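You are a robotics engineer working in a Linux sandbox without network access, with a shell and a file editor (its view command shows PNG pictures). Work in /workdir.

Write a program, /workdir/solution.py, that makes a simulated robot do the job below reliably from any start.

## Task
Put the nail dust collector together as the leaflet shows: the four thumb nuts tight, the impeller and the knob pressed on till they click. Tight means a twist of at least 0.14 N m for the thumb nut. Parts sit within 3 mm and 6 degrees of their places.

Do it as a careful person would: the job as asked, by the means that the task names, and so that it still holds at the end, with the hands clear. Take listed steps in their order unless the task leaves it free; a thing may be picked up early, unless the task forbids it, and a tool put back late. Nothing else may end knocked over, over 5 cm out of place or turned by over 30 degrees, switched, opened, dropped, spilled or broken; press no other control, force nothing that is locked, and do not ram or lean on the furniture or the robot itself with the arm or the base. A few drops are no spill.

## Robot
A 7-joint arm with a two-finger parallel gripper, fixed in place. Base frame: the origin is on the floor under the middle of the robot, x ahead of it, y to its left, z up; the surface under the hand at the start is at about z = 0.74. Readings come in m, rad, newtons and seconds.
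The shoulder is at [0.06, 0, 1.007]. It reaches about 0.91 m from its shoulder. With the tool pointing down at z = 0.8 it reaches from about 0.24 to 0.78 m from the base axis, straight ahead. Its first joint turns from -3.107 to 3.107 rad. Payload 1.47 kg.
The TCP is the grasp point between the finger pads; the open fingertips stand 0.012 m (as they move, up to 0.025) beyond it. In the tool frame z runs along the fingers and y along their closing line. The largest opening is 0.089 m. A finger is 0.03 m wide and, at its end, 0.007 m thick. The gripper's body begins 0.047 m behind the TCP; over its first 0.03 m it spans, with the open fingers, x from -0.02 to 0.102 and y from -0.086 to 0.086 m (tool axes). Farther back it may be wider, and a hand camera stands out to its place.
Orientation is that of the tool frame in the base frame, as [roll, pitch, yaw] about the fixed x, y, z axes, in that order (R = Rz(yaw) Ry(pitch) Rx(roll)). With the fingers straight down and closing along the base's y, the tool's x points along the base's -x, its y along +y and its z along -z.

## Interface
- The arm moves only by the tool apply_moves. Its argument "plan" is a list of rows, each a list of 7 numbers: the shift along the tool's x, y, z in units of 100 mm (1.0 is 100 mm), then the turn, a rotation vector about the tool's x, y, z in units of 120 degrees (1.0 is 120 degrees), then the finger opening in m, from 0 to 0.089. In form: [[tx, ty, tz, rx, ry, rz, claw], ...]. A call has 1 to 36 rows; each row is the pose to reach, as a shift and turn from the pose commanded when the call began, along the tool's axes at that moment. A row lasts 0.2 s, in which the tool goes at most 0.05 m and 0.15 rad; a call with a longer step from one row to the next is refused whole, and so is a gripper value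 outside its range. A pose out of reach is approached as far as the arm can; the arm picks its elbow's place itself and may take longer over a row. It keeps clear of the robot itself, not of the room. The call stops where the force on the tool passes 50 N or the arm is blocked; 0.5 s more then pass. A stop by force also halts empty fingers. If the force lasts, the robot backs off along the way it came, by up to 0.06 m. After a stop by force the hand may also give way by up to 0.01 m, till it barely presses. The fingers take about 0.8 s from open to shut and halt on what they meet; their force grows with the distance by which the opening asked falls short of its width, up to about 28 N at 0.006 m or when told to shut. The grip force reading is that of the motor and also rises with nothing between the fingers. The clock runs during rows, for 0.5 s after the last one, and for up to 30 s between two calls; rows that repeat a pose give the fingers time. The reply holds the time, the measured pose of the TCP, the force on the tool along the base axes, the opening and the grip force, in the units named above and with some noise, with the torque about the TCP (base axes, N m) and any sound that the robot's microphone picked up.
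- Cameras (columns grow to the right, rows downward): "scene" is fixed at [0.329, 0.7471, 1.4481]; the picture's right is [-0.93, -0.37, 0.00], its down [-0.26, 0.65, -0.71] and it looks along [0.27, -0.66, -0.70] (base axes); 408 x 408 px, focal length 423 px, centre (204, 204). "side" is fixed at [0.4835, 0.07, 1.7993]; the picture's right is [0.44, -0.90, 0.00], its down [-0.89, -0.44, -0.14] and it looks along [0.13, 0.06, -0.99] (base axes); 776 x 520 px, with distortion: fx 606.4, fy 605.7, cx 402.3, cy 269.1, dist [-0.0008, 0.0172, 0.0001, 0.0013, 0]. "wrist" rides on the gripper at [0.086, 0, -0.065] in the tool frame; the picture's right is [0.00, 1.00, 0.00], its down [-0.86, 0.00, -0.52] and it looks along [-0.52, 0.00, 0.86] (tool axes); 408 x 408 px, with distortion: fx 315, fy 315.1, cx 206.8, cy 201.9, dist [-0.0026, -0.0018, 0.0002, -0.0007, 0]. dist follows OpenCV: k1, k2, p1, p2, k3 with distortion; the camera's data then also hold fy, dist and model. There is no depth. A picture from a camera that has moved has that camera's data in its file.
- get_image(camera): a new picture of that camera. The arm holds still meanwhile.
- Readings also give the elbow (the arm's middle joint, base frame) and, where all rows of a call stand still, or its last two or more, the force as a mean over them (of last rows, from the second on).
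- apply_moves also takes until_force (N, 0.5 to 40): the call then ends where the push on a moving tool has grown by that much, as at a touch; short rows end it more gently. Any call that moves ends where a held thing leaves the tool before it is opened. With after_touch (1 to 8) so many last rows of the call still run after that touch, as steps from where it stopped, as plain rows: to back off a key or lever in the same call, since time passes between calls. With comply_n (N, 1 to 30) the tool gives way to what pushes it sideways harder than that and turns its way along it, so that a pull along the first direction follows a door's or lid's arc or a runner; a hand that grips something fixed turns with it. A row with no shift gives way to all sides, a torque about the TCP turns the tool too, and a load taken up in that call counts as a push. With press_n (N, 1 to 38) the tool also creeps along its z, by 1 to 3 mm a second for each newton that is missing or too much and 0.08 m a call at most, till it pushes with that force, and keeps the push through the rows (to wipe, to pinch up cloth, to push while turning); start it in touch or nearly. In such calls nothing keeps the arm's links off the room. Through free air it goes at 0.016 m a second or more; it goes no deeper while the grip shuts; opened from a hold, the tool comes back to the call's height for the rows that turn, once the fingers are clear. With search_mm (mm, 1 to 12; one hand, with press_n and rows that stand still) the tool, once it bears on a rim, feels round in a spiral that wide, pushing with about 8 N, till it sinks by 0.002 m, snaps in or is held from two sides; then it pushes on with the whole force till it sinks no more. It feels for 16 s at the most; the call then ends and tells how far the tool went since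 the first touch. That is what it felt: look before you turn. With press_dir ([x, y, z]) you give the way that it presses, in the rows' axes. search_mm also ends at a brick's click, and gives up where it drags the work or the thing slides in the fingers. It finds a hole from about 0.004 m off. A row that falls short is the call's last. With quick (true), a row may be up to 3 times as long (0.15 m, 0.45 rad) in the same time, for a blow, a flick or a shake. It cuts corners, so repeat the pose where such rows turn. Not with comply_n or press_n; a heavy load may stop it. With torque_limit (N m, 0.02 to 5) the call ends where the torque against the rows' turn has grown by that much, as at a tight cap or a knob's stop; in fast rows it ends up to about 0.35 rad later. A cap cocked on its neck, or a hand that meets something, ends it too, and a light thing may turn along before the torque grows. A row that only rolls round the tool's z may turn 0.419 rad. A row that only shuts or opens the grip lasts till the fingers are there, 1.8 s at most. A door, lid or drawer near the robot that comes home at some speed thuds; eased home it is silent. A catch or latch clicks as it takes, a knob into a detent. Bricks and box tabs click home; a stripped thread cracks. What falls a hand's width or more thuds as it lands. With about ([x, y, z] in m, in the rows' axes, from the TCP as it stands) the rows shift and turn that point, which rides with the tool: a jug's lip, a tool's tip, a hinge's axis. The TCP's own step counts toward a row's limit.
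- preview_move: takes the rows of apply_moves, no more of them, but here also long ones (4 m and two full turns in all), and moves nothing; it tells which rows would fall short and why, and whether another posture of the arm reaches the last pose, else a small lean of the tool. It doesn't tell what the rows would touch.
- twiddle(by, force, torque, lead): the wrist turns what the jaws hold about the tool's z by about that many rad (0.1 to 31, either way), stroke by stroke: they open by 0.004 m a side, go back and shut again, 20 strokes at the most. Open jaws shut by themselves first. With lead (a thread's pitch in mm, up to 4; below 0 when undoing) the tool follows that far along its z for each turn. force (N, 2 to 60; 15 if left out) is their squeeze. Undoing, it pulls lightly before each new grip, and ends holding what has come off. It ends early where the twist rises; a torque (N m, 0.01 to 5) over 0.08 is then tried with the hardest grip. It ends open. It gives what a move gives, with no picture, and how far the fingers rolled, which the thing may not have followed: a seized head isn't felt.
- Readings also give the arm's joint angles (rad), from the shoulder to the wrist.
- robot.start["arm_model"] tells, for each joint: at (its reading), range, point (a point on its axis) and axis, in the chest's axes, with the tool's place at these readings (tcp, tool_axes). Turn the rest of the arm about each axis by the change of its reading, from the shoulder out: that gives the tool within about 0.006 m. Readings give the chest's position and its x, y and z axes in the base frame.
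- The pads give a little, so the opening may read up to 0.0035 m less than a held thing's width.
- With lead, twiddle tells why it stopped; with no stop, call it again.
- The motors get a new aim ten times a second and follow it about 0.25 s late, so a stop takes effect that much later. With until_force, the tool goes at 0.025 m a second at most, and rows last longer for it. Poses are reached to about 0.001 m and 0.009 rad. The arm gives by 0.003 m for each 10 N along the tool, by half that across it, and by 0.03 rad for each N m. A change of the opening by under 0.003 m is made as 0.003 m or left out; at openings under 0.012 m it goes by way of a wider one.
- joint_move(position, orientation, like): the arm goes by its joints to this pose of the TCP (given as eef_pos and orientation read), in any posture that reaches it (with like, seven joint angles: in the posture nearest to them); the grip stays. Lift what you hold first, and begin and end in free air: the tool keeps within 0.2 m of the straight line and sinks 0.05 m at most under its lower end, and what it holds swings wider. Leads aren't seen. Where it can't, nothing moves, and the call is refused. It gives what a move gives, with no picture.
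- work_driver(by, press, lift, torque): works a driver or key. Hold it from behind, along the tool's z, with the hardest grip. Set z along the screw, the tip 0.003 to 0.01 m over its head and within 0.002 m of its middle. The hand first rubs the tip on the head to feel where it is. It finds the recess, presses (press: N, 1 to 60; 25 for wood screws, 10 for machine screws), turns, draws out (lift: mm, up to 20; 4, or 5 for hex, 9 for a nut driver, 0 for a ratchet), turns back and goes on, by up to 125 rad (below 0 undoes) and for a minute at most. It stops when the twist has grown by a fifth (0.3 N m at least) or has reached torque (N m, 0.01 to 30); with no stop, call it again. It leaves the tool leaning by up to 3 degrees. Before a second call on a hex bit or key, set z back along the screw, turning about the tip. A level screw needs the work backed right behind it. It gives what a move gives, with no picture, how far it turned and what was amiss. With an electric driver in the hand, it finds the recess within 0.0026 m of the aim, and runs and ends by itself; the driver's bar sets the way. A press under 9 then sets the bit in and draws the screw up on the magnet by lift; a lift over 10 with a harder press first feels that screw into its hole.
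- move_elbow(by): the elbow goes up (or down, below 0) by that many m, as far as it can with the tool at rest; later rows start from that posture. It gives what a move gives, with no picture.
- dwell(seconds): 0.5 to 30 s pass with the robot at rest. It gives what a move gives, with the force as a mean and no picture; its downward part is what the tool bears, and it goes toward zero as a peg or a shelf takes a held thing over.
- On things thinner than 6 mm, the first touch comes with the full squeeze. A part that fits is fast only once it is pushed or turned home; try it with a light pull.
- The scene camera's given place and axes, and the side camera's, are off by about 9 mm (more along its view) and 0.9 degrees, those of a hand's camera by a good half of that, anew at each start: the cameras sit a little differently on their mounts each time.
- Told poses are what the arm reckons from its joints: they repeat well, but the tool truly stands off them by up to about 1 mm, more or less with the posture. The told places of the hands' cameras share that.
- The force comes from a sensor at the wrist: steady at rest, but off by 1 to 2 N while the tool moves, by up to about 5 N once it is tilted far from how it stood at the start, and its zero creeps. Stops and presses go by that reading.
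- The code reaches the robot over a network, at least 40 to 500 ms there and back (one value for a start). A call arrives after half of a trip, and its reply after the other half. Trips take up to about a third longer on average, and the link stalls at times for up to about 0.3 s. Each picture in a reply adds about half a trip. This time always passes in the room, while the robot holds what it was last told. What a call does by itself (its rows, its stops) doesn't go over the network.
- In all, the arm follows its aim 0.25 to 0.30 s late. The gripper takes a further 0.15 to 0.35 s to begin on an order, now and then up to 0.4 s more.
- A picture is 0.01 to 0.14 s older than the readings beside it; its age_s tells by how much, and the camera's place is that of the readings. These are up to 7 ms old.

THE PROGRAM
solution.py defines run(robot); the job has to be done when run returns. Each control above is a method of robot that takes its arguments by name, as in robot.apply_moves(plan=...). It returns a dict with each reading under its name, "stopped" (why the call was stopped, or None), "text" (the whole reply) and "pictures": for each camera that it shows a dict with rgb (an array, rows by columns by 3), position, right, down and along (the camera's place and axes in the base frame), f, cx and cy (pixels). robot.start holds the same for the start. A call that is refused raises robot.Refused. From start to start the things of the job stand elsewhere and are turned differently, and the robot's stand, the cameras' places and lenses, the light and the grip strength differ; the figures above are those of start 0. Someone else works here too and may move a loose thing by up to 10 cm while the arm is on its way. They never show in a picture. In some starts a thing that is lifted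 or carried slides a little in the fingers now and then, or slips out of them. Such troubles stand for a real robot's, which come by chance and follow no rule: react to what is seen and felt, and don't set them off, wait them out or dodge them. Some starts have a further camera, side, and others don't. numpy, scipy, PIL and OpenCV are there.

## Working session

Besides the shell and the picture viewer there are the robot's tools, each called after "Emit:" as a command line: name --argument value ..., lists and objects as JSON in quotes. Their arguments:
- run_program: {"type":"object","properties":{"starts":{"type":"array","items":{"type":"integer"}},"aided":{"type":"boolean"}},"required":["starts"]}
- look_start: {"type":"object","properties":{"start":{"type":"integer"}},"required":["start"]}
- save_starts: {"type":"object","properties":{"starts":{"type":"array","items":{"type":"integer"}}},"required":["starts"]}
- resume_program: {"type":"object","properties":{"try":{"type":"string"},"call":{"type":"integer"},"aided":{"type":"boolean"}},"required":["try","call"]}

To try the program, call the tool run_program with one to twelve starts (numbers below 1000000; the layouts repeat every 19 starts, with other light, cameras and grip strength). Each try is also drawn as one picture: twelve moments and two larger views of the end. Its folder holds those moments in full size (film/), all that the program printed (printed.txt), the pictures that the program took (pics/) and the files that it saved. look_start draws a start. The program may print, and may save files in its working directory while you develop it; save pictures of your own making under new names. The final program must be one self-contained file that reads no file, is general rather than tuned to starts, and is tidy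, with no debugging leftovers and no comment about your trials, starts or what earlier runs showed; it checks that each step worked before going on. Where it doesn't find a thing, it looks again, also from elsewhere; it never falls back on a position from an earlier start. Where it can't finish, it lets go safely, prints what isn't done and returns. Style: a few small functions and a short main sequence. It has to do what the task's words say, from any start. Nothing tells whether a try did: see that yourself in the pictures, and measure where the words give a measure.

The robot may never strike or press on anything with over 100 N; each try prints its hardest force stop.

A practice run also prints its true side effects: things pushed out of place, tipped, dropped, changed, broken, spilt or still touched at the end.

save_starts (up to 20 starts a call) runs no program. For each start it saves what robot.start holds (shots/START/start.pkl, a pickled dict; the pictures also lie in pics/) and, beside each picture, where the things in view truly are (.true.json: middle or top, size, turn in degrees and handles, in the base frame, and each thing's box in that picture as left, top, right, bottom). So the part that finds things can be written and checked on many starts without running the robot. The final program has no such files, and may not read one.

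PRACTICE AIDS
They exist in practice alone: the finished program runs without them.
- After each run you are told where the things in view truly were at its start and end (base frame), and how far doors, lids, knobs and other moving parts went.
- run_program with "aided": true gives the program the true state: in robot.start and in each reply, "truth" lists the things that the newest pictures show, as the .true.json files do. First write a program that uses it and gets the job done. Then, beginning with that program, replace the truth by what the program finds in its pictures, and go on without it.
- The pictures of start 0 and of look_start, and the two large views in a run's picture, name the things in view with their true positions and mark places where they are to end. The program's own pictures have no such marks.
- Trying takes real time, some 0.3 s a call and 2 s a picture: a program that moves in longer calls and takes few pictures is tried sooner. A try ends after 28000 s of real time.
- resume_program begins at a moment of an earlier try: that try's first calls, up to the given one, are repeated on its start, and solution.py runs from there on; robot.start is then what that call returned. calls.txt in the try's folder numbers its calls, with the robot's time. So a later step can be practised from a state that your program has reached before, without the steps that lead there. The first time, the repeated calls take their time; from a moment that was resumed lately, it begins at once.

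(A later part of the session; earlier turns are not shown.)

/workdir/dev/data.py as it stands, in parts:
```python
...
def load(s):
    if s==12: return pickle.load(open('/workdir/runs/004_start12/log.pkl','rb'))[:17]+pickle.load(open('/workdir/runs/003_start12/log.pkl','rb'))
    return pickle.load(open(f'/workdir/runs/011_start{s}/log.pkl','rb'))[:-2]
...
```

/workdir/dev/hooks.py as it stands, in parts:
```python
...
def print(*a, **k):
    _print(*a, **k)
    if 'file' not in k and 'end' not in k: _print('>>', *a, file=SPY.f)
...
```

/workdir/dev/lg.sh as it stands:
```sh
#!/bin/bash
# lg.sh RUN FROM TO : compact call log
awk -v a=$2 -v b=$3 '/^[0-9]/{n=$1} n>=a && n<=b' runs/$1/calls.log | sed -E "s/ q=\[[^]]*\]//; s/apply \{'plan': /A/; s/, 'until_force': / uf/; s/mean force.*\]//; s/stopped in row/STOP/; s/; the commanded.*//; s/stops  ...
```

Emit:
run_program --starts '[0,3,5,10,12,2,18,1,4,7]' --aided true

```text
start 0: the program ran to its end; ended at 1254 s after 369 calls; force stops 0; side effects: none; picture: runs/020_start0/film.png
truly, at the start (base frame, m): damper sleeve middle [0.581, 0.196, 0.754], turned -84.0 degrees; damper sleeve middle [0.588, 0.142, 0.754], turned -90.0 degrees; damper sleeve middle [0.588, 0.097, 0.754], turned -90.0 degrees; damper sleeve middle [0.588, 0.052, 0.754], turned -90.0 degrees; fan frame middle [0.545, 0.429, 0.76], turned -11.0 degrees; collector cover middle [0.722, 0.35, 0.799], turned -100.0 degrees; pleated filter middle [0.728, -0.123, 0.758], turned -90.0 degrees; intake grille middle [0.556, -0.105, 0.758], turned -114.0 degrees; thumb nut middle [0.533, 0.187, 0.754], turned -90.0 degrees; thumb nut middle [0.533, 0.142, 0.754], turned -90.0 degrees; thumb nut middle [0.533, 0.097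, 0.754], turned -90.0 degrees; thumb nut middle [0.533, 0.052, 0.754], turned -90.0 degrees; impeller middle [0.543, 0.257, 0.761], turned -90.0 degrees; speed knob middle [0.534, 0.007, 0.756], turned 2.0 degrees
truly, at the end (base frame, m): damper sleeve middle [0.674, 0.161, 0.774], turned -83.0 degrees; damper sleeve middle [0.755, 0.162, 0.774], turned -166.0 degrees; damper sleeve middle [0.675, 0.078, 0.774], turned -104.0 degrees; damper sleeve middle [0.757, 0.079, 0.774], turned -89.0 degrees; fan frame middle [0.716, 0.12, 0.792], turned 1.0 degrees; collector cover middle [0.716, 0.102, 0.811], turned -89.0 degrees; pleated filter middle [0.715, 0.121, 0.834], turned -89.0 degrees; intake grille middle [0.716, 0.12, 0.854], turned -89.0 degrees; thumb nut middle [0.674, 0.161, 0.811], turned -85.0 degrees; thumb nut middle [0.756, 0.162, 0.811], turned 159.0 degrees; thumb nut middle [0.675, 0.079, 0.811], turned -108.0 degrees; thumb nut middle [0.757, 0.08, 0.811], turned -152.0 degrees; impeller middle [0.716, 0.12, 0.802], turned -134.0 degrees; speed knob middle [0.686, 0.032, 0.862], turned 33.0 degrees; collector work board middle [0.654, 0.102, 0.744], turned -90.0 degrees; collector base middle [0.716, 0.102, 0.782], turned -89.0 degrees
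r@15 0@29 1@42 2@55 3@68 4@81 5@130 6@179 7@228 8@277 9@298 10@311 11@324 12@337 13@367 end call 369 real 3816

start 3: the program ran to its end; ended at 2188 s after 631 calls; force stops 0; side effects: none; picture: runs/020_start3/film.png
truly, at the start (base frame, m): damper sleeve middle [0.588, 0.287, 0.754], turned -90.0 degrees; damper sleeve middle [0.588, 0.242, 0.754], turned -90.0 degrees; damper sleeve middle [0.588, 0.186, 0.754], turned -134.0 degrees; damper sleeve middle [0.574, 0.143, 0.754], turned -155.0 degrees; fan frame middle [0.54, 0.551, 0.76], turned 94.0 degrees; collector cover middle [0.743, 0.523, 0.798], turned 180.0 degrees; pleated filter middle [0.759, -0.059, 0.758], turned -176.0 degrees; intake grille middle [0.561, -0.06, 0.758], turned 78.0 degrees; thumb nut middle [0.533, 0.287, 0.754], turned -90.0 degrees; thumb nut middle [0.533, 0.242, 0.754], turned -90.0 degrees; thumb nut middle [0.554, 0.053, 0.754], turned -67.0 degrees; thumb nut middle [0.611, 0.067, 0.754], turned -4.0 degrees; impeller middle [0.71, 0.367, 0.761], turned -140.0 degrees; speed knob middle [0.751, 0.066, 0.756], turned -144.0 degrees; collector work board middle [0.653, 0.202, 0.744], turned -90.0 degrees
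truly, at the end (base frame, m): damper sleeve middle [0.68, 0.261, 0.774], turned -93.0 degrees; damper sleeve middle [0.763, 0.257, 0.774], turned -33.0 degrees; damper sleeve middle [0.676, 0.18, 0.774], turned -138.0 degrees; damper sleeve middle [0.758, 0.174, 0.774], turned 95.0 degrees; fan frame middle [0.719, 0.218, 0.792], turned 87.0 degrees; collector cover middle [0.718, 0.2, 0.811], turned -94.0 degrees; pleated filter middle [0.72, 0.218, 0.834], turned -94.0 degrees; intake grille middle [0.719, 0.218, 0.854], turned 86.0 degrees; thumb nut middle [0.763, 0.257, 0.811], turned 175.0 degrees; thumb nut middle [0.758, 0.175, 0.811], turned 141.0 degrees; thumb nut middle [0.681, 0.261, 0.811], turned -52.0 degrees; thumb nut middle [0.676, 0.18, 0.811], turned 2.0 degrees; impeller middle [0.719, 0.218, 0.802], turned -158.0 degrees; speed knob middle [0.684, 0.132, 0.862], turned -36.0 degrees; collector work board middle [0.654, 0.202, 0.744], turned -90.0 degrees; collector base middle [0.718, 0.2, 0.782], turned -93.0 degrees
r@25 0@38 1@51 2@64 3@77 4@90 Setback: the arm was stopped: stopped in row 8: the held thing left the tool; the commanded pose is now the measured one.
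Setback: a place was out of reach.
Setback: the thumb nut does not sit right.
5@241 6@290 Setback: the thumb nut was not gripped.
7@367 8@416 9@436 10@457 11@472 Setback: the arm was stopped: stopped in row 6: the held thing left the tool; the commanded pose is now the measured one.
12@538 13@629 end call 631 real 6663

start 5: the program ran to its end; ended at 326 s after 99 calls; force stops 0; side effects: none; picture: runs/020_start5/film.png
truly, at the start (base frame, m): damper sleeve middle [0.588, 0.287, 0.754], turned -90.0 degrees; damper sleeve middle [0.588, 0.242, 0.754], turned -90.0 degrees; damper sleeve middle [0.588, 0.197, 0.754], turned -90.0 degrees; damper sleeve middle [0.588, 0.152, 0.754], turned -90.0 degrees; fan frame middle [0.549, 0.546, 0.76], turned 89.0 degrees; collector cover middle [0.72, 0.42, 0.799], turned 79.0 degrees; pleated filter middle [0.76, -0.045, 0.758], turned -42.0 degrees; intake grille middle [0.577, -0.058, 0.758], turned -14.0 degrees; thumb nut middle [0.533, 0.287, 0.754], turned -90.0 degrees; thumb nut middle [0.533, 0.242, 0.754], turned -90.0 degrees; thumb nut middle [0.606, 0.07, 0.754], turned 141.0 degrees; thumb nut middle [0.531, 0.176, 0.754], turned -90.0 degrees; impeller middle [0.543, 0.357, 0.761], turned -90.0 degrees; speed knob middle [0.558, 0.087, 0.756], turned -90.0 degrees
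truly, at the end (base frame, m): damper sleeve middle [0.588, 0.287, 0.754], turned -90.0 degrees; damper sleeve middle [0.759, 0.262, 0.774], turned -149.0 degrees; damper sleeve middle [0.677, 0.179, 0.774], turned -90.0 degrees; damper sleeve middle [0.699, 0.174, 0.776], turned 84.0 degrees; fan frame middle [0.549, 0.546, 0.76], turned 89.0 degrees; collector cover middle [0.72, 0.42, 0.799], turned 79.0 degrees; pleated filter middle [0.76, -0.045, 0.758], turned -42.0 degrees; intake grille middle [0.577, -0.058, 0.758], turned -14.0 degrees; thumb nut middle [0.533, 0.287, 0.754], turned -90.0 degrees; thumb nut middle [0.533, 0.242, 0.754], turned -90.0 degrees; thumb nut middle [0.606, 0.07, 0.754], turned 141.0 degrees; thumb nut middle [0.531, 0.176, 0.754], turned -90.0 degrees; impeller middle [0.543, 0.357, 0.761], turned -90.0 degrees; speed knob middle [0.558, 0.087, 0.756], turned -90.0 degrees; collector work board middle [0.653, 0.202, 0.744], turned -90.0 degrees; collector base middle [0.718, 0.202, 0.782], turned -90.0 degrees
r@15 0@30 1@43 Setback: the arm was stopped: stopped in row 30: the held thing left the tool; the commanded pose is now the measured one.
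Setback: something is in the hand's way.
Setback: something is in the hand's way.
Setback: something is in the hand's way.
FAILED 2
end call 99 real 596

start 10: the program ran to its end; ended at 1201 s after 374 calls; force stops 0; side effects: none; picture: runs/020_start10/film.png
truly, at the start (base frame, m): damper sleeve middle [0.527, 0.168, 0.754], turned 174.0 degrees; damper sleeve middle [0.525, 0.05, 0.754], turned 10.0 degrees; damper sleeve middle [0.538, 0.097, 0.754], turned -90.0 degrees; damper sleeve middle [0.561, 0.008, 0.754], turned 141.0 degrees; fan frame middle [0.485, 0.458, 0.76], turned 96.0 degrees; collector cover middle [0.658, 0.426, 0.799], turned -171.0 degrees; pleated filter middle [0.688, -0.133, 0.758], turned -90.0 degrees; intake grille middle [0.523, -0.133, 0.758], turned -90.0 degrees; thumb nut middle [0.483, 0.187, 0.754], turned -90.0 degrees; thumb nut middle [0.492, 0.102, 0.754], turned 96.0 degrees; thumb nut middle [0.489, -0.003, 0.754], turned 109.0 degrees; thumb nut middle [0.609, 0.235, 0.754], turned -16.0 degrees; impeller middle [0.493, 0.257, 0.761], turned -90.0 degrees; speed knob middle [0.532, -0.033, 0.756], turned 79.0 degrees
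truly, at the end (base frame, m): damper sleeve middle [0.709, 0.161, 0.774], turned 174.0 degrees; damper sleeve middle [0.627, 0.161, 0.774], turned 24.0 degrees; damper sleeve middle [0.627, 0.078, 0.774], turned -90.0 degrees; damper sleeve middle [0.709, 0.079, 0.774], turned 139.0 degrees; fan frame middle [0.669, 0.12, 0.792], turned 90.0 degrees; collector cover middle [0.668, 0.102, 0.811], turned -90.0 degrees; pleated filter middle [0.668, 0.119, 0.834], turned -90.0 degrees; intake grille middle [0.668, 0.12, 0.854], turned -90.0 degrees; thumb nut middle [0.628, 0.16, 0.811], turned -89.0 degrees; thumb nut middle [0.628, 0.078, 0.811], turned 99.0 degrees; thumb nut middle [0.71, 0.079, 0.811], turned 106.0 degrees; thumb nut middle [0.71, 0.161, 0.811], turned -40.0 degrees; impeller middle [0.669, 0.12, 0.802], turned -89.0 degrees; speed knob middle [0.638, 0.032, 0.862], turned 80.0 degrees; collector work board middle [0.604, 0.102, 0.744], turned -90.0 degrees; collector base middle [0.669, 0.101, 0.782], turned -90.0 degrees
r@15 0@28 1@41 2@54 3@67 4@80 5@129 6@178 7@227 8@276 9@297 10@310 11@323 12@344 13@372 end call 374 real 3621

start 12: the program ran to its end; ended at 1329 s after 364 calls; force stops 0; side effects: none; picture: runs/020_start12/film.png
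truly, at the start (base frame, m): damper sleeve middle [0.496, 0.097, 0.754], turned 144.0 degrees; damper sleeve middle [0.517, 0.188, 0.754], turned -1.0 degrees; damper sleeve middle [0.481, 0.136, 0.754], turned -91.0 degrees; damper sleeve middle [0.488, 0.052, 0.754], turned -90.0 degrees; fan frame middle [0.458, 0.377, 0.76], turned -90.0 degrees; collector cover middle [0.649, 0.348, 0.799], turned -94.0 degrees; pleated filter middle [0.638, -0.133, 0.758], turned -90.0 degrees; intake grille middle [0.478, -0.153, 0.758], turned -97.0 degrees; thumb nut middle [0.433, 0.187, 0.754], turned -90.0 degrees; thumb nut middle [0.433, 0.142, 0.754], turned -90.0 degrees; thumb nut middle [0.528, -0.048, 0.754], turned -40.0 degrees; thumb nut middle [0.445, 0.045, 0.754], turned 174.0 degrees; impeller middle [0.443, 0.257, 0.761], turned -90.0 degrees; speed knob middle [0.581, -0.028, 0.756], turned -20.0 degrees; collector work board middle [0.553, 0.102, 0.744], turned -90.0 degrees; collector base middle [0.618, 0.102, 0.782], turned -90.0 degrees
truly, at the end (base frame, m): damper sleeve middle [0.577, 0.079, 0.774], turned 145.0 degrees; damper sleeve middle [0.66, 0.161, 0.774], turned 15.0 degrees; damper sleeve middle [0.577, 0.16, 0.774], turned -90.0 degrees; damper sleeve middle [0.66, 0.078, 0.774], turned -90.0 degrees; fan frame middle [0.619, 0.119, 0.792], turned -90.0 degrees; collector cover middle [0.619, 0.102, 0.811], turned -90.0 degrees; pleated filter middle [0.619, 0.119, 0.834], turned -90.0 degrees; intake grille middle [0.619, 0.119, 0.854], turned -90.0 degrees; thumb nut middle [0.578, 0.161, 0.811], turned -88.0 degrees; thumb nut middle [0.66, 0.16, 0.811], turned -92.0 degrees; thumb nut middle [0.578, 0.079, 0.811], turned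 -39.0 degrees; thumb nut middle [0.66, 0.078, 0.811], turned 178.0 degrees; impeller middle [0.619, 0.119, 0.802], turned -105.0 degrees; speed knob middle [0.588, 0.032, 0.862], turned 70.0 degrees; collector work board middle [0.555, 0.102, 0.744], turned -90.0 degrees; collector base middle [0.619, 0.101, 0.782], turned -90.0 degrees
r@15 0@28 1@41 2@54 3@67 4@80 5@127 6@176 7@225 8@274 9@295 10@308 11@321 12@334 13@362 end call 364 real 4068

start 2: the program ran to its end; ended at 1374 s after 444 calls; force stops 0; side effects: none; picture: runs/020_start2/film.png
truly, at the start (base frame, m): damper sleeve middle [0.631, 0.374, 0.754], turned 79.0 degrees; damper sleeve middle [0.638, 0.342, 0.754], turned -90.0 degrees; damper sleeve middle [0.642, 0.208, 0.754], turned -87.0 degrees; damper sleeve middle [0.638, 0.252, 0.754], turned -90.0 degrees; fan frame middle [0.614, 0.622, 0.76], turned -48.0 degrees; collector cover middle [0.778, 0.537, 0.799], turned -90.0 degrees; pleated filter middle [0.761, 0.072, 0.758], turned 118.0 degrees; intake grille middle [0.575, 0.057, 0.758], turned -5.0 degrees; thumb nut middle [0.583, 0.387, 0.754], turned -90.0 degrees; thumb nut middle [0.583, 0.342, 0.754], turned -90.0 degrees; thumb nut middle [0.583, 0.297, 0.754], turned -90.0 degrees; thumb nut middle [0.587, 0.159, 0.754], turned 123.0 degrees; impeller middle [0.593, 0.457, 0.761], turned -90.0 degrees; speed knob middle [0.632, 0.162, 0.756], turned -134.0 degrees
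truly, at the end (base frame, m): damper sleeve middle [0.73, 0.359, 0.774], turned 122.0 degrees; damper sleeve middle [0.813, 0.357, 0.774], turned -151.0 degrees; damper sleeve middle [0.81, 0.275, 0.774], turned -30.0 degrees; damper sleeve middle [0.727, 0.277, 0.774], turned -107.0 degrees; fan frame middle [0.771, 0.317, 0.792], turned -92.0 degrees; collector cover middle [0.769, 0.299, 0.811], turned -92.0 degrees; pleated filter middle [0.769, 0.317, 0.834], turned 88.0 degrees; intake grille middle [0.769, 0.317, 0.854], turned -92.0 degrees; thumb nut middle [0.73, 0.359, 0.811], turned -67.0 degrees; thumb nut middle [0.812, 0.356, 0.811], turned 179.0 degrees; thumb nut middle [0.728, 0.277, 0.811], turned -160.0 degrees; thumb nut middle [0.81, 0.275, 0.811], turned 31.0 degrees; impeller middle [0.77, 0.317, 0.802], turned 178.0 degrees; speed knob middle [0.737, 0.23, 0.862], turned -75.0 degrees; collector work board middle [0.704, 0.302, 0.744], turned -90.0 degrees; collector base middle [0.769, 0.299, 0.782], turned -92.0 degrees
r@15 0@30 1@43 2@63 3@76 4@89 5@180 6@229 7@300 8@355 9@375 10@396 11@409 12@423 13@442 end call 444 real 4496

start 18: the program ran to its end; ended at 801 s after 226 calls; force stops 0; side effects: none; picture: runs/020_start18/film.png
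truly, at the start (base frame, m): damper sleeve middle [0.517, 0.388, 0.754], turned 93.0 degrees; damper sleeve middle [0.468, 0.367, 0.754], turned 20.0 degrees; damper sleeve middle [0.488, 0.297, 0.754], turned -90.0 degrees; damper sleeve middle [0.488, 0.252, 0.754], turned -90.0 degrees; fan frame middle [0.459, 0.649, 0.76], turned -75.0 degrees; collector cover middle [0.628, 0.537, 0.799], turned -90.0 degrees; pleated filter middle [0.638, 0.067, 0.758], turned -90.0 degrees; intake grille middle [0.473, 0.067, 0.758], turned -90.0 degrees; thumb nut middle [0.433, 0.387, 0.754], turned -90.0 degrees; thumb nut middle [0.433, 0.342, 0.754], turned -90.0 degrees; thumb nut middle [0.592, 0.172, 0.754], turned -168.0 degrees; thumb nut middle [0.441, 0.218, 0.754], turned -149.0 degrees; impeller middle [0.443, 0.457, 0.761], turned -90.0 degrees; speed knob middle [0.493, 0.161, 0.756], turned 42.0 degrees
truly, at the end (base frame, m): damper sleeve middle [0.497, 0.386, 0.795], turned 105.0 degrees; damper sleeve middle [0.419, 0.412, 0.794], turned -42.0 degrees; damper sleeve middle [0.394, 0.334, 0.782], turned -123.0 degrees; damper sleeve middle [0.473, 0.309, 0.783], turned -92.0 degrees; fan frame middle [0.446, 0.358, 0.807], turned 162.0 degrees; collector cover middle [0.628, 0.537, 0.799], turned -90.0 degrees; pleated filter middle [0.638, 0.067, 0.758], turned -90.0 degrees; intake grille middle [0.473, 0.067, 0.758], turned -90.0 degrees; thumb nut middle [0.433, 0.387, 0.754], turned -90.0 degrees; thumb nut middle [0.432, 0.342, 0.755], turned -86.0 degrees; thumb nut middle [0.495, 0.382, 0.831], turned -159.0 degrees; thumb nut middle [0.405, 0.163, 0.754], turned -106.0 degrees; impeller middle [0.442, 0.457, 0.762], turned -90.0 degrees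; speed knob middle [0.489, 0.153, 0.756], turned 43.0 degrees; collector base middle [0.44, 0.342, 0.794], turned -108.0 degrees; collector work board middle [0.553, 0.302, 0.744], turned -90.0 degrees
r@15 0@28 1@41 2@54 3@67 4@80 Setback: the thumb nut does not sit right.
Setback: the thumb nut has shifted in the fingers.
Setback: something is in the hand's way.
Setback: something is in the hand's way.
FAILED 5
Setback: something is in the hand's way.
Setback: something is in the hand's way.
Setback: the base was not found.
Setback: the base was not found.
end call 226 real 2005

start 1: the program ran to its end; ended at 1755 s after 350 calls; force stops 0; side effects: dc knob is still touched; picture: runs/020_start1/film.png
truly, at the start (base frame, m): damper sleeve middle [0.45, 0.386, 0.754], turned 121.0 degrees; damper sleeve middle [0.488, 0.342, 0.754], turned -90.0 degrees; damper sleeve middle [0.488, 0.297, 0.754], turned -90.0 degrees; damper sleeve middle [0.488, 0.252, 0.754], turned -90.0 degrees; fan frame middle [0.435, 0.6, 0.76], turned -95.0 degrees; collector cover middle [0.626, 0.62, 0.799], turned -7.0 degrees; pleated filter middle [0.681, 0.069, 0.758], turned 109.0 degrees; intake grille middle [0.472, 0.055, 0.758], turned -111.0 degrees; thumb nut middle [0.542, 0.461, 0.754], turned 160.0 degrees; thumb nut middle [0.551, 0.163, 0.754], turned 156.0 degrees; thumb nut middle [0.446, 0.343, 0.754], turned -154.0 degrees; thumb nut middle [0.591, 0.46, 0.754], turned 67.0 degrees; impeller middle [0.443, 0.457, 0.761], turned -90.0 degrees; speed knob middle [0.458, 0.187, 0.756], turned -90.0 degrees; collector work board middle [0.553, 0.302, 0.744], turned -90.0 degrees; collector base middle [0.618, 0.302, 0.782], turned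 -90.0 degrees
truly, at the end (base frame, m): damper sleeve middle [0.45, 0.386, 0.754], turned 121.0 degrees; damper sleeve middle [0.488, 0.342, 0.754], turned -90.0 degrees; damper sleeve middle [0.488, 0.297, 0.754], turned -90.0 degrees; damper sleeve middle [0.488, 0.252, 0.754], turned -90.0 degrees; fan frame middle [0.435, 0.6, 0.76], turned -95.0 degrees; collector cover middle [0.626, 0.62, 0.799], turned -7.0 degrees; pleated filter middle [0.681, 0.069, 0.758], turned 109.0 degrees; intake grille middle [0.472, 0.055, 0.758], turned -111.0 degrees; thumb nut middle [0.587, 0.032, 0.754], turned 135.0 degrees; thumb nut middle [0.551, 0.163, 0.754], turned 156.0 degrees; thumb nut middle [0.446, 0.343, 0.754], turned -154.0 degrees; thumb nut middle [0.612, 0.157, 0.754], turned 79.0 degrees; impeller middle [0.443, 0.457, 0.761], turned -90.0 degrees; speed knob middle [0.587, -0.019, 0.873], turned -123.0 degrees; purple towel middle [0.842, -0.151, 0.761], its own corners [[0.857, -0.14, 0.747], [0.953, -0.23, 0.75], [0.814, -0.258, 0.815], [0.74, -0.056, 0.801]], 40% lying open; laundry bin middle [0.863, -0.15, 0.77], turned -90.0 degrees
r@15 Setback: the thumb nut could not be taken in a fitting grip.
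Setback: the thumb nut was not gripped.
Setback: the thumb nut could not be taken in a fitting grip.
Setback: the thumb nut could not be taken in a fitting grip.
t0@266 Setback: the knob could not be taken in a fitting grip.
Traceback (most recent call last):
  File "solution.py", line 689, in follow
    self.note(self.robot.apply_moves(plan=[[*map(float, step), self.opening] for step in steps], **options))
              ~~~~~~~~~~~~~~~~~~~~~~^^^^^^^^^^^^^^^^^^^^^^^^^^^^^^^^^^^^^^^^^^^^^^^^^^^^^^^^^^^^^^^^^^^^^^^
  File "solution.py", line 1339, in call
    if time.time() - T0 > CAP[0]: raise RuntimeError('time cap')
                                  ^^^^^^^^^^^^^^^^^^^^^^^^^^^^^^
RuntimeError: time cap

end call 350 real 3602

start 4: the program ran to its end; ended at 1734 s after 330 calls; force stops 0; side effects: none; picture: runs/020_start4/film.png
truly, at the start (base frame, m): damper sleeve middle [0.538, 0.237, 0.754], turned -90.0 degrees; damper sleeve middle [0.538, 0.192, 0.754], turned -90.0 degrees; damper sleeve middle [0.549, 0.063, 0.754], turned -134.0 degrees; damper sleeve middle [0.538, 0.102, 0.754], turned -90.0 degrees; fan frame middle [0.48, 0.475, 0.76], turned 73.0 degrees; collector cover middle [0.678, 0.387, 0.799], turned -90.0 degrees; pleated filter middle [0.688, -0.083, 0.758], turned -90.0 degrees; intake grille middle [0.518, -0.068, 0.758], turned 6.0 degrees; thumb nut middle [0.561, 0.317, 0.754], turned -35.0 degrees; thumb nut middle [0.483, 0.192, 0.754], turned -90.0 degrees; thumb nut middle [0.483, 0.147, 0.754], turned -90.0 degrees; thumb nut middle [0.483, 0.102, 0.754], turned -90.0 degrees; impeller middle [0.493, 0.307, 0.761], turned -90.0 degrees; speed knob middle [0.508, 0.037, 0.756], turned -90.0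 degrees; collector work board middle [0.603, 0.152, 0.744], turned -90.0 degrees; collector base middle [0.668, 0.152, 0.782], turned -90.0 degrees
truly, at the end (base frame, m): damper sleeve middle [0.538, 0.237, 0.754], turned -90.0 degrees; damper sleeve middle [0.538, 0.192, 0.754], turned -90.0 degrees; damper sleeve middle [0.549, 0.063, 0.754], turned -134.0 degrees; damper sleeve middle [0.538, 0.102, 0.754], turned -90.0 degrees; fan frame middle [0.48, 0.475, 0.76], turned 73.0 degrees; collector cover middle [0.678, 0.387, 0.799], turned -90.0 degrees; pleated filter middle [0.688, -0.083, 0.758], turned -90.0 degrees; intake grille middle [0.499, -0.108, 0.758], turned 7.0 degrees; thumb nut middle [0.589, -0.145, 0.754], turned 120.0 degrees; thumb nut middle [0.483, 0.192, 0.754], turned -90.0 degrees; thumb nut middle [0.483, 0.147, 0.754], turned -90.0 degrees; thumb nut middle [0.483, 0.102, 0.754], turned -90.0 degrees; impeller middle [0.493, 0.307, 0.761], turned -90.0 degrees; speed knob middle [0.508, 0.037, 0.756], turned -90.0 degrees; collector work board middle [0.603, 0.152, 0.744], turned -90.0 degrees; collector base middle [0.668, 0.152, 0.782], turned -90.0 degrees
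r@15 Setback: the thumb nut could not be taken in a fitting grip.
Setback: the thumb nut could not be taken in a fitting grip.
Setback: the thumb nut could not be taken in a fitting grip.
Setback: the thumb nut could not be taken in a fitting grip.
t0@327 Traceback (most recent call last):
  File "solution.py", line 689, in follow
    self.note(self.robot.apply_moves(plan=[[*map(float, step), self.opening] for step in steps], **options))
              ~~~~~~~~~~~~~~~~~~~~~~^^^^^^^^^^^^^^^^^^^^^^^^^^^^^^^^^^^^^^^^^^^^^^^^^^^^^^^^^^^^^^^^^^^^^^^
  File "solution.py", line 1339, in call
    if time.time() - T0 > CAP[0]: raise RuntimeError('time cap')
                                  ^^^^^^^^^^^^^^^^^^^^^^^^^^^^^^
RuntimeError: time cap

end call 330 real 3602

start 7: the program ran to its end; ended at 1768 s after 349 calls; force stops 0; side effects: none; picture: runs/020_start7/film.png
truly, at the start (base frame, m): damper sleeve middle [0.562, 0.227, 0.754], turned -89.0 degrees; damper sleeve middle [0.504, 0.17, 0.754], turned 52.0 degrees; damper sleeve middle [0.544, 0.161, 0.754], turned 46.0 degrees; damper sleeve middle [0.506, 0.227, 0.754], turned -29.0 degrees; fan frame middle [0.48, 0.422, 0.76], turned 172.0 degrees; collector cover middle [0.678, 0.387, 0.799], turned -90.0 degrees; pleated filter middle [0.688, -0.083, 0.758], turned -90.0 degrees; intake grille middle [0.487, -0.108, 0.758], turned 126.0 degrees; thumb nut middle [0.566, 0.321, 0.754], turned 153.0 degrees; thumb nut middle [0.624, 0.021, 0.754], turned -16.0 degrees; thumb nut middle [0.491, 0.07, 0.754], turned -16.0 degrees; thumb nut middle [0.562, 0.016, 0.754], turned -143.0 degrees; impeller middle [0.493, 0.307, 0.761], turned -90.0 degrees; speed knob middle [0.513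, 0.012, 0.756], turned -69.0 degrees
truly, at the end (base frame, m): damper sleeve middle [0.562, 0.227, 0.754], turned -89.0 degrees; damper sleeve middle [0.504, 0.17, 0.754], turned 52.0 degrees; damper sleeve middle [0.544, 0.161, 0.754], turned 46.0 degrees; damper sleeve middle [0.506, 0.227, 0.754], turned -29.0 degrees; fan frame middle [0.48, 0.422, 0.76], turned 172.0 degrees; collector cover middle [0.678, 0.387, 0.799], turned -90.0 degrees; pleated filter middle [0.688, -0.083, 0.758], turned -90.0 degrees; intake grille middle [0.487, -0.108, 0.758], turned 126.0 degrees; thumb nut middle [0.589, -0.167, 0.754], turned -50.0 degrees; thumb nut middle [0.624, 0.021, 0.754], turned -16.0 degrees; thumb nut middle [0.491, 0.07, 0.754], turned -16.0 degrees; thumb nut middle [0.562, 0.016, 0.754], turned -143.0 degrees; impeller middle [0.493, 0.307, 0.761], turned -90.0 degrees; speed knob middle [0.589, -0.042, 0.756], turned -68.0 degrees; collector work board middle [0.603, 0.152, 0.744], turned -90.0 degrees; collector base middle [0.668, 0.152, 0.782], turned -90.0 degrees
r@15 Setback: the thumb nut could not be taken in a fitting grip.
Setback: the thumb nut could not be taken in a fitting grip.
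Setback: the thumb nut could not be taken in a fitting grip.
Setback: the thumb nut could not be taken in a fitting grip.
t0@327 Traceback (most recent call last):
  File "solution.py", line 689, in follow
    self.note(self.robot.apply_moves(plan=[[*map(float, step), self.opening] for step in steps], **options))
              ~~~~~~~~~~~~~~~~~~~~~~^^^^^^^^^^^^^^^^^^^^^^^^^^^^^^^^^^^^^^^^^^^^^^^^^^^^^^^^^^^^^^^^^^^^^^^
  File "solution.py", line 1339, in call
    if time.time() - T0 > CAP[0]: raise RuntimeError('time cap')
                                  ^^^^^^^^^^^^^^^^^^^^^^^^^^^^^^
RuntimeError: time cap

end call 349 real 3601
```

```bash
cd /workdir; dev/lg.sh 020_start18 80 150 200 | head -110
```

```text
80 PIC 26
   fit#26 base 0.77 d=[-0.2,-0.0,0.1] r=[0.0,0.0,0.1] at=[0.6173,0.3,0.7806] truth[0.618,0.302,0.782] y-90.0 t0
   fit#26 fan f 0.84 d=[0.5,0.3,-0.4] r=[0.0,0.3,-0.0] at=[0.6181,0.3183,0.7906] truth[0.619,0.32,0.792] y-180.0 t0
== 4 call 80 t=239.0 real=521
81 A17 t=244.6 p=[0.5926,0.1717,0.892] o=[3.138,0.002,-0.003] F=[0.2,0.2,0.1] w=0.0888 
82 PIC 27
   fit#27 thumb 0.88 d=[-0.0,0.0,-0.0] r=[0.0,0.0,0.0] at=[0.5914,0.1701,0.7533] truth[0.592,0.172,0.754] y-168.0 t0
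83 A1 t=247.2 p=[0.5926,0.1718,0.8919] o=[3.136,0.002,-0.003] F=[0.3,0.1,0.2] w=0.0319 
84 A26 uf5 t=253.4 p=[0.5926,0.1714,0.7746] o=[3.141,-0.004,-0.004] F=[0.2,0.3,0.1] w=0.0319 
85 A1 t=255.1 p=[0.5918,0.1725,0.7751] o=[3.141,-0.004,-0.004] F=[0.1,0.4,0.3] w=0.0235 
86 A19 t=259.9 p=[0.6587,0.3614,0.8915] o=[-3.14,-0.005,0.527] F=[0.0,0.3,-0.2] w=0.0235 
87 PIC 28
   fit#28 thumb 0.94 d=[-0.1,0.1,0.2] r=[-0.0,-0.0,-0.0] at=[0.6583,0.3595,0.8704] truth[0.659,0.362,0.871] y-138.0 t0
   fit#28 thumb 0.95 d=[0.1,0.1,0.4] r=[-0.0,-0.0,-0.0] at=[0.6584,0.3596,0.8706] truth[0.659,0.362,0.871] y-138.0 t0
   fit#28 thumb 0.95 d=[0.1,0.1,0.4] r=[-0.0,-0.0,-0.0] at=[0.6584,0.3596,0.8706] truth[0.659,0.362,0.871] y-138.0 t0
   fit#28 base 0.75 d=[-0.5,-0.1,0.1] r=[0.0,0.0,-0.1] at=[0.6169,0.2998,0.7807] truth[0.618,0.302,0.782] y-90.0 t0
88 A9 uf5 t=263.5 p=[0.659,0.3604,0.8525] o=[-3.14,-0.007,0.526] F=[0.2,0.3,0.0] w=0.0235 
89 PIC 29
   fit#29 thumb 0.93 d=[0.5,0.5,-0.4] r=[0.0,-0.0,-0.0] at=[0.6588,0.3592,0.831] truth[0.659,0.361,0.832] y-138.0 t0
   fit#29 thumb 0.93 d=[0.2,0.5,-0.7] r=[0.0,-0.0,-0.0] at=[0.6585,0.3591,0.8307] truth[0.659,0.361,0.832] y-138.0 t0
   fit#29 thumb 0.93 d=[0.2,0.5,-0.7] r=[0.0,-0.0,-0.0] at=[0.6585,0.3591,0.8307] truth[0.659,0.361,0.832] y-138.0 t0
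   fit#29 base 0.87 d=[0.4,-0.0,0.2] r=[0.0,0.0,0.1] at=[0.6173,0.2998,0.7809] truth[0.618,0.302,0.782] y-90.0 t0
90 A20 uf3 t=268.0 p=[0.6588,0.3609,0.8378] o=[-3.14,-0.007,0.527] F=[1.4,1.4,-1.0] w=0.0235 STOP 14
91 A1 t=269.5 p=[0.6588,0.3609,0.8379] o=[-3.14,-0.007,0.527] F=[0.1,0.2,0.2] w=0.0324 
92 A6 t=271.7 p=[0.6581,0.3607,0.8727] o=[-3.14,-0.007,0.527] F=[0.3,0.3,0.0] w=0.0324 
93 PIC 30
   fit#30 base 0.80 d=[-0.2,0.1,-0.1] r=[0.0,0.0,0.1] at=[0.6171,0.2999,0.7808] truth[0.618,0.302,0.782] y-90.0 t0
   fit#30 thumb 0.96 d=[0.6,-0.4,0.8] r=[0.0,0.0,0.0] at=[0.659,0.3595,0.817] truth[0.659,0.361,0.817] y-139.0 t0
94 A18 t=277.7 p=[0.6568,0.3595,0.8923] o=[-3.136,0.0,1.847] F=[0.1,0.4,0.2] w=0.0324 
95 A13 uf5 t=281.2 p=[0.6566,0.3592,0.8316] o=[-3.136,0.0,1.847] F=[0.2,0.4,0.3] w=0.0324 
96 A21,'torque_limit': 0.2 t=287.2 p=[0.6572,0.3619,0.8319] o=[3.14,0.003,-0.773] F=[-5.1,-0.2,3.3] w=0.024 
97 A21 t=293.2 p=[0.6552,0.3615,0.8313] o=[-3.142,-0.002,1.85] F=[0.2,0.5,0.3] w=0.0317 
98 A21,'torque_limit': 0.2 t=298.7 p=[0.6562,0.3624,0.8313] o=[3.136,0.002,-0.775] F=[-4.3,0.1,0.6] w=0.0223 
99 A21 t=305.0 p=[0.6535,0.3615,0.8311] o=[3.14,0.002,1.848] F=[0.2,0.2,0.0] w=0.0324 
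100 A21,'torque_limit': 0.2 t=310.5 p=[0.6563,0.3616,0.8314] o=[3.136,0.002,-0.777] F=[-1.9,-1.6,0.7] w=0.0235 
101 A21 t=316.1 p=[0.6533,0.3616,0.8325] o=[3.139,-0.001,1.85] F=[0.6,0.2,0.3] w=0.0324 
102 A21,'torque_limit': 0.2 t=321.7 p=[0.6554,0.3621,0.8324] o=[3.136,0.004,-0.772] F=[-2.4,-1.8,3.2] w=0.0235 
103 A21 t=328.1 p=[0.6521,0.3627,0.8313] o=[-3.141,0.005,1.848] F=[0.2,0.4,-0.1] w=0.0324 
104 A21,'torque_limit': 0.2 t=334.1 p=[0.6547,0.3621,0.8314] o=[3.138,0.0,-0.773] F=[-2.7,-0.5,3.4] w=0.0223 
105 A21 t=340.1 p=[0.6518,0.3627,0.8312] o=[3.14,0.003,1.852] F=[0.3,0.5,0.0] w=0.0324 
106 A21,'torque_limit': 0.2 t=345.6 p=[0.654,0.3623,0.8311] o=[3.136,0.004,-0.775] F=[-3.9,-1.0,0.9] w=0.0235 
107 A21 t=351.7 p=[0.651,0.3629,0.8319] o=[3.138,0.0,1.847] F=[0.2,0.1,0.2] w=0.0324 
108 A21,'torque_limit': 0.2 t=357.2 p=[0.653,0.3632,0.8317] o=[3.134,0.004,-0.771] F=[-4.3,-1.3,3.9] w=0.0235 
109 A21 t=363.2 p=[0.6505,0.3626,0.8313] o=[3.14,0.0,1.846] F=[0.1,0.1,0.0] w=0.0324 
110 A21,'torque_limit': 0.2 t=368.8 p=[0.6529,0.3624,0.8314] o=[3.137,0.005,-0.768] F=[-3.6,-2.7,1.3] w=0.0223 
111 A21 t=374.6 p=[0.6491,0.363,0.8311] o=[-3.14,0.0,1.85] F=[0.4,0.2,0.0] w=0.0324 
112 A21,'torque_limit': 0.2 t=380.3 p=[0.652,0.3627,0.8314] o=[3.135,0.002,-0.773] F=[-3.4,-1.4,2.1] w=0.024 
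113 A21 t=386.3 p=[0.6493,0.3632,0.8319] o=[3.14,0.0,1.848] F=[0.4,0.1,0.3] w=0.0329 
114 A21,'torque_limit': 0.2 t=392.1 p=[0.6507,0.3636,0.8312] o=[3.135,0.004,-0.771] F=[-3.9,-1.2,1.3] w=0.0235 
115 A21 t=398.1 p=[0.6477,0.3637,0.8318] o=[-3.14,0.002,1.846] F=[0.2,0.3,0.3] w=0.0324 
116 A21,'torque_limit': 0.2 t=403.6 p=[0.6502,0.3627,0.8313] o=[3.136,0.004,-0.771] F=[-2.7,-0.9,2.4] w=0.0223 
117 A21 t=409.6 p=[0.6467,0.3633,0.8309] o=[-3.138,0.002,1.854] F=[0.2,0.3,0.2] w=0.0324 
118 A21,'torque_limit': 0.2 t=415.2 p=[0.6485,0.3639,0.8309] o=[3.136,0.006,-0.77] F=[-5.7,-1.2,1.9] w=0.024 
119 A21 t=421.2 p=[0.646,0.3631,0.8311] o=[3.142,0.0,1.848] F=[0.1,0.5,0.2] w=0.0317 
120 A21,'torque_limit': 0.2 t=427.0 p=[0.6484,0.364,0.8316] o=[3.14,0.005,-0.768] F=[-3.7,-1.1,1.5] w=0.0235 
121 A21 t=432.6 p=[0.6457,0.3639,0.8316] o=[3.141,-0.004,1.848] F=[0.4,0.3,0.3] w=0.0324 
122 A21,'torque_limit': 0.2 t=438.1 p=[0.6485,0.3632,0.8314] o=[3.136,-0.002,-0.77] F=[-2.6,-2.9,2.6] w=0.0223 
123 A21 t=444.2 p=[0.6461,0.3634,0.8317] o=[-3.142,0.003,1.852] F=[0.2,0.3,0.2] w=0.0317 
124 A21,'torque_limit': 0.2 t=448.4 p=[0.6479,0.3648,0.8319] o=[3.138,-0.002,0.714] F=[1.4,-0.1,0.3] w=0.0223 STOP 11: the torque grew by the amount asked
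125 A10 t=451.7 p=[0.6449,0.3633,0.8311] o=[3.14,0.0,1.855] F=[0.2,0.6,0.4] w=0.0317 
126 A21,'torque_limit': 0.2 t=454.4 p=[0.6465,0.3644,0.8318] o=[3.138,-0.002,1.49] F=[0.5,0.1,0.8] w=0.0223 STOP 5: the torque grew by the amount asked
127 A1 t=455.9 p=[0.6464,0.3645,0.8318] o=[3.138,-0.003,1.501] F=[0.4,0.3,0.3] w=0.0317 
128 A6 t=458.1 p=[0.6462,0.3643,0.8668] o=[3.138,-0.003,1.503] F=[0.3,0.3,0.1] w=0.0317 
129 PIC 31
   fit#31 base 0.43 d=[-0.4,1.5,-0.3] r=[0.0,0.0,0.7] at=[0.6167,0.3014,0.7804] truth[0.61,0.303,0.782] y-86.0 t0
   fit#31 thumb 0.19 d=[0.4,0.1,-0.1] r=[0.0,0.0,0.0] at=[0.6576,0.3613,0.8093] truth[0.646,0.365,0.811] y-139.0 t0
>> Setback: the thumb nut does not sit right.
130 A3 t=460.5 p=[0.6463,0.3643,0.867] o=[3.138,-0.003,1.501] F=[0.2,0.3,0.1] w=0.0317 
131 A19 t=465.3 p=[0.4507,0.1515,1.0302] o=[-3.142,-0.002,0.37] F=[0.3,0.3,0.3] w=0.0317 
132 A14 t=469.9 p=[0.5503,0.0316,1.0896] o=[3.138,-0.438,0.059] F=[0.3,0.4,0.4] w=0.0888 
133 PIC 32
134 A20 t=475.5 p=[0.5489,0.2901,1.0896] o=[3.141,-0.433,0.53] F=[0.2,0.4,0.3] w=0.0888 
135 PIC 33
136 A16 t=480.4 p=[0.5486,0.5685,1.0901] o=[3.14,-0.437,0.86] F=[0.2,0.3,0.2] w=0.0888 
137 PIC 34
138 A19 t=486.8 p=[0.6721,0.3307,0.9258] o=[-3.14,-0.209,-0.375] F=[0.3,0.5,0.1] w=0.0888 
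139 PIC 35
140 A23 t=493.1 p=[0.6272,0.3966,0.9272] o=[3.14,-0.211,1.48] F=[0.4,0.3,0.1] w=0.0888 
141 PIC 36
   inspect#36 thumb nut at [0.65,0.362,0.808] -> None 22s
142 A24 t=514.5 p=[0.5502,0.0303,1.0895] o=[-3.138,-0.435,0.059] F=[0.3,0.4,0.1] w=0.0888 
143 PIC 37
144 A20 t=520.2 p=[0.5486,0.2908,1.0894] o=[3.14,-0.433,0.531] F=[0.3,0.4,0.2] w=0.0888 
145 PIC 38
146 A16 t=525.1 p=[0.5499,0.5689,1.0901] o=[3.141,-0.433,0.857] F=[0.2,0.5,0.3] w=0.0888 
147 PIC 39
148 A19 t=530.7 p=[0.6789,0.2925,0.8921] o=[-3.14,-0.213,-0.431] F=[0.3,0.5,0.4] w=0.0888 
149 PIC 40
150 A23 t=536.9 p=[0.6378,0.3612,0.892] o=[3.141,-0.213,1.429] F=[0.3,0.1,0.3] w=0.0888 
```

View /workdir/runs/020_start18/film.png

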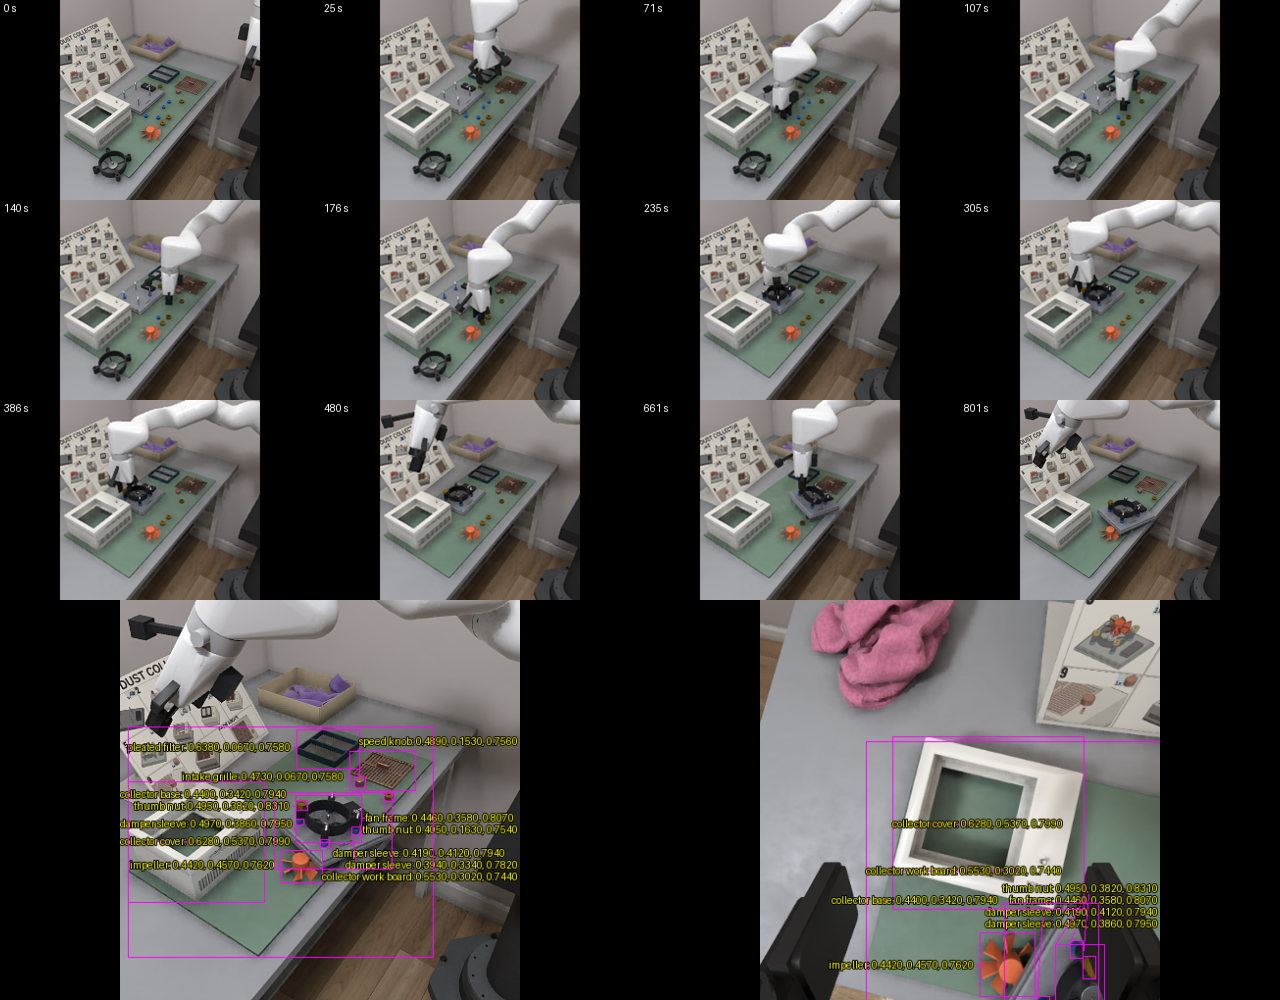

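```bash
cd /workdir && python - <<'E'
import pickle,glob,numpy as np
for f in sorted(glob.glob('runs/020*/state_r.pkl')):
    d=pickle.load(open(f,'rb')); print(f[9:17],(d['offset'][:2,3]*1000).round(2),(d['mount'][:3,3]*1000).round(1),d['board'][0,2].round(4))
E
dev/lg.sh 020_start18 151 185 170 | grep -v PIC | head -50
```

```text
start0/s [-1.59 -0.66] [-1.4 -3.5  4. ] 0.7474
start1/s [-1.25 -1.55] [ 4.2 -1.2  4.6] 0.7469
start10/ [-0.25 -0.64] [ 2.5 -2.2  4.3] 0.748
start12/ [-0.81 -1.42] [ 4.  -1.5  2.5] 0.7476
start18/ [-1.09  1.53] [-0.  -2.3 -9.2] 0.7471
start2/s [ 0.41 -0.61] [-3.1  5.5  1.5] 0.748
start3/s [-0.76 -1.65] [-3.7 -0.7 -5.6] 0.7475
start4/s [1.18 0.26] [-4.1 -4.8 11.1] 0.7473
start5/s [ 0.37 -0.97] [ 3.7 -2.5 -3.2] 0.7476
start7/s [-1.67  0.81] [ 1.2  6.2 12.2] 0.747
   inspect#41 thumb nut at [0.659,0.326,0.747] -> None 11s
152 A23 t=553.7 p=[0.6758,0.3382,0.8921] o=[-3.136,-0.21,-0.373] F=[0.3,0.2,0.1] w=0.0888 
154 A23 t=560.0 p=[0.6319,0.4042,0.8919] o=[3.141,-0.209,1.487] F=[0.3,0.2,0.0] w=0.0888 
   inspect#43 thumb nut at [0.655,0.37,0.747] -> None 10s
156 A26 t=577.2 p=[0.4198,0.0286,1.0905] o=[-3.138,-0.431,0.958] F=[0.2,0.3,0.1] w=0.0888 
158 A24 t=583.6 p=[0.4213,0.2871,1.0896] o=[-3.14,-0.431,1.548] F=[0.4,0.2,0.2] w=0.0888 
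160 A17 t=588.7 p=[0.4215,0.5672,1.0904] o=[3.141,-0.433,1.873] F=[0.2,0.1,0.3] w=0.0888 
162 A27 t=595.8 p=[0.4512,0.1523,1.0292] o=[3.14,0.002,0.37] F=[0.2,0.4,0.2] w=0.0888 
163 joint {'position': [0.45,0.15,1.03],'orientation': [3.142,0.0,0.367],'like': [0.367,-0.205,0.0,2.077,0.0,1.269,0.0] t=598.7 p=[0.4499,0.1505,1.0293] o=[3.14,0.003,0.3
164 A15 t=602.7 p=[0.695,0.3337,0.8935] o=[3.14,-0.211,-0.386] F=[0.3,0.4,0.1] w=0.0888 
166 A23 t=608.9 p=[0.6525,0.3999,0.8921] o=[3.135,-0.213,1.465] F=[0.2,0.2,0.3] w=0.0888 
   inspect#48 thumb nut at [0.675,0.366,0.747] -> thumb nut [0.6465,0.3622,0.8099] y0 t0 truth[0.646,0.365,0.811] y-139.0 t0 18s
168 A15 t=626.4 p=[0.6466,0.3639,0.892] o=[-3.14,0.0,0.524] F=[0.3,0.4,0.3] w=0.0888 
   fit#49 thumb 0.95 d=[-0.5,-0.1,0.1] r=[0.0,0.0,0.0] at=[0.6459,0.3621,0.81] truth[0.646,0.365,0.811] y-139.0 t0
170 A1 t=629.3 p=[0.6467,0.3639,0.892] o=[-3.14,-0.002,0.524] F=[0.2,0.4,0.3] w=0.0319 
171 A15 uf5 t=633.2 p=[0.646,0.3641,0.8308] o=[-3.14,0.0,0.524] F=[0.3,0.4,0.2] w=0.0319 
172 A1 t=634.8 p=[0.6461,0.364,0.8312] o=[-3.142,0.0,0.524] F=[0.5,-0.3,0.6] w=0.0235 
173 A7 t=637.2 p=[0.6506,0.3645,0.8915] o=[-3.135,0.002,0.558] F=[0.1,0.6,-9.1] w=0.0223 
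   fit#50 thumb 0.47 d=[0.2,-0.0,-0.3] r=[0.0,-0.0,0.0] at=[0.6506,0.3628,0.8703] truth[0.65,0.365,0.869] y-147.0 t19
   fit#50 thumb 0.45 d=[-0.1,-0.0,-0.8] r=[0.0,-0.0,0.0] at=[0.6503,0.3627,0.8698] truth[0.65,0.365,0.869] y-147.0 t19
   fit#50 thumb 0.45 d=[-0.1,-0.0,-0.8] r=[0.0,-0.0,0.0] at=[0.6503,0.3627,0.8698] truth[0.65,0.365,0.869] y-147.0 t19
>> Setback: the thumb nut has shifted in the fingers.
175 A3 t=639.5 p=[0.6507,0.3644,0.8916] o=[-3.138,0.002,0.56] F=[0.2,0.0,-9.9] w=0.0223 
176 A9 t=645.2 p=[0.4896,0.3564,0.8908] o=[3.14,0.0,0.53] F=[1.5,0.5,-9.0] w=0.0223 
177 A19 uf5 t=647.8 p=[0.4911,0.3578,0.8652] o=[-3.141,-0.004,0.523] F=[1.8,1.4,-7.8] w=0.0223 STOP 8
>> Setback: something is in the hand's way.
178 A3 t=649.4 p=[0.4907,0.3576,0.8656] o=[-3.141,-0.004,0.523] F=[2.3,2.2,-7.6] w=0.0223 
179 A6 t=653.8 p=[0.4891,0.3299,0.8926] o=[-3.14,0.005,0.784] F=[0.3,1.0,-8.3] w=0.0228 
180 A19 uf5 t=655.7 p=[0.49,0.3325,0.8821] o=[-3.138,0.002,0.784] F=[1.4,2.5,-7.1] w=0.0228 STOP 5
>> Setback: something is in the hand's way.
>> FAILED 5
181 A3 t=657.2 p=[0.4897,0.3318,0.883] o=[-3.14,0.0,0.785] F=[2.3,3.3,-6.3] w=0.0228 
182 A5 t=660.9 p=[0.489,0.3053,0.8911] o=[3.135,-0.002,0.53] F=[0.4,0.5,-8.5] w=0.0223 
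183 A19 uf5 t=663.5 p=[0.4891,0.3065,0.8619] o=[3.138,-0.002,0.527] F=[-1.2,1.6,-6.8] w=0.0223 STOP 8
>> Setback: something is in the hand's way.
184 A3 t=665.0 p=[0.4894,0.3062,0.862] o=[3.136,-0.002,0.527] F=[-0.1,1.2,-6.2] w=0.0223 
185 A8 t=669.5 p=[0.4913,0.3808,0.8917] o=[-3.14,0.004,0.264] F=[0.8,-0.6,-8.8] w=0.0223 
```

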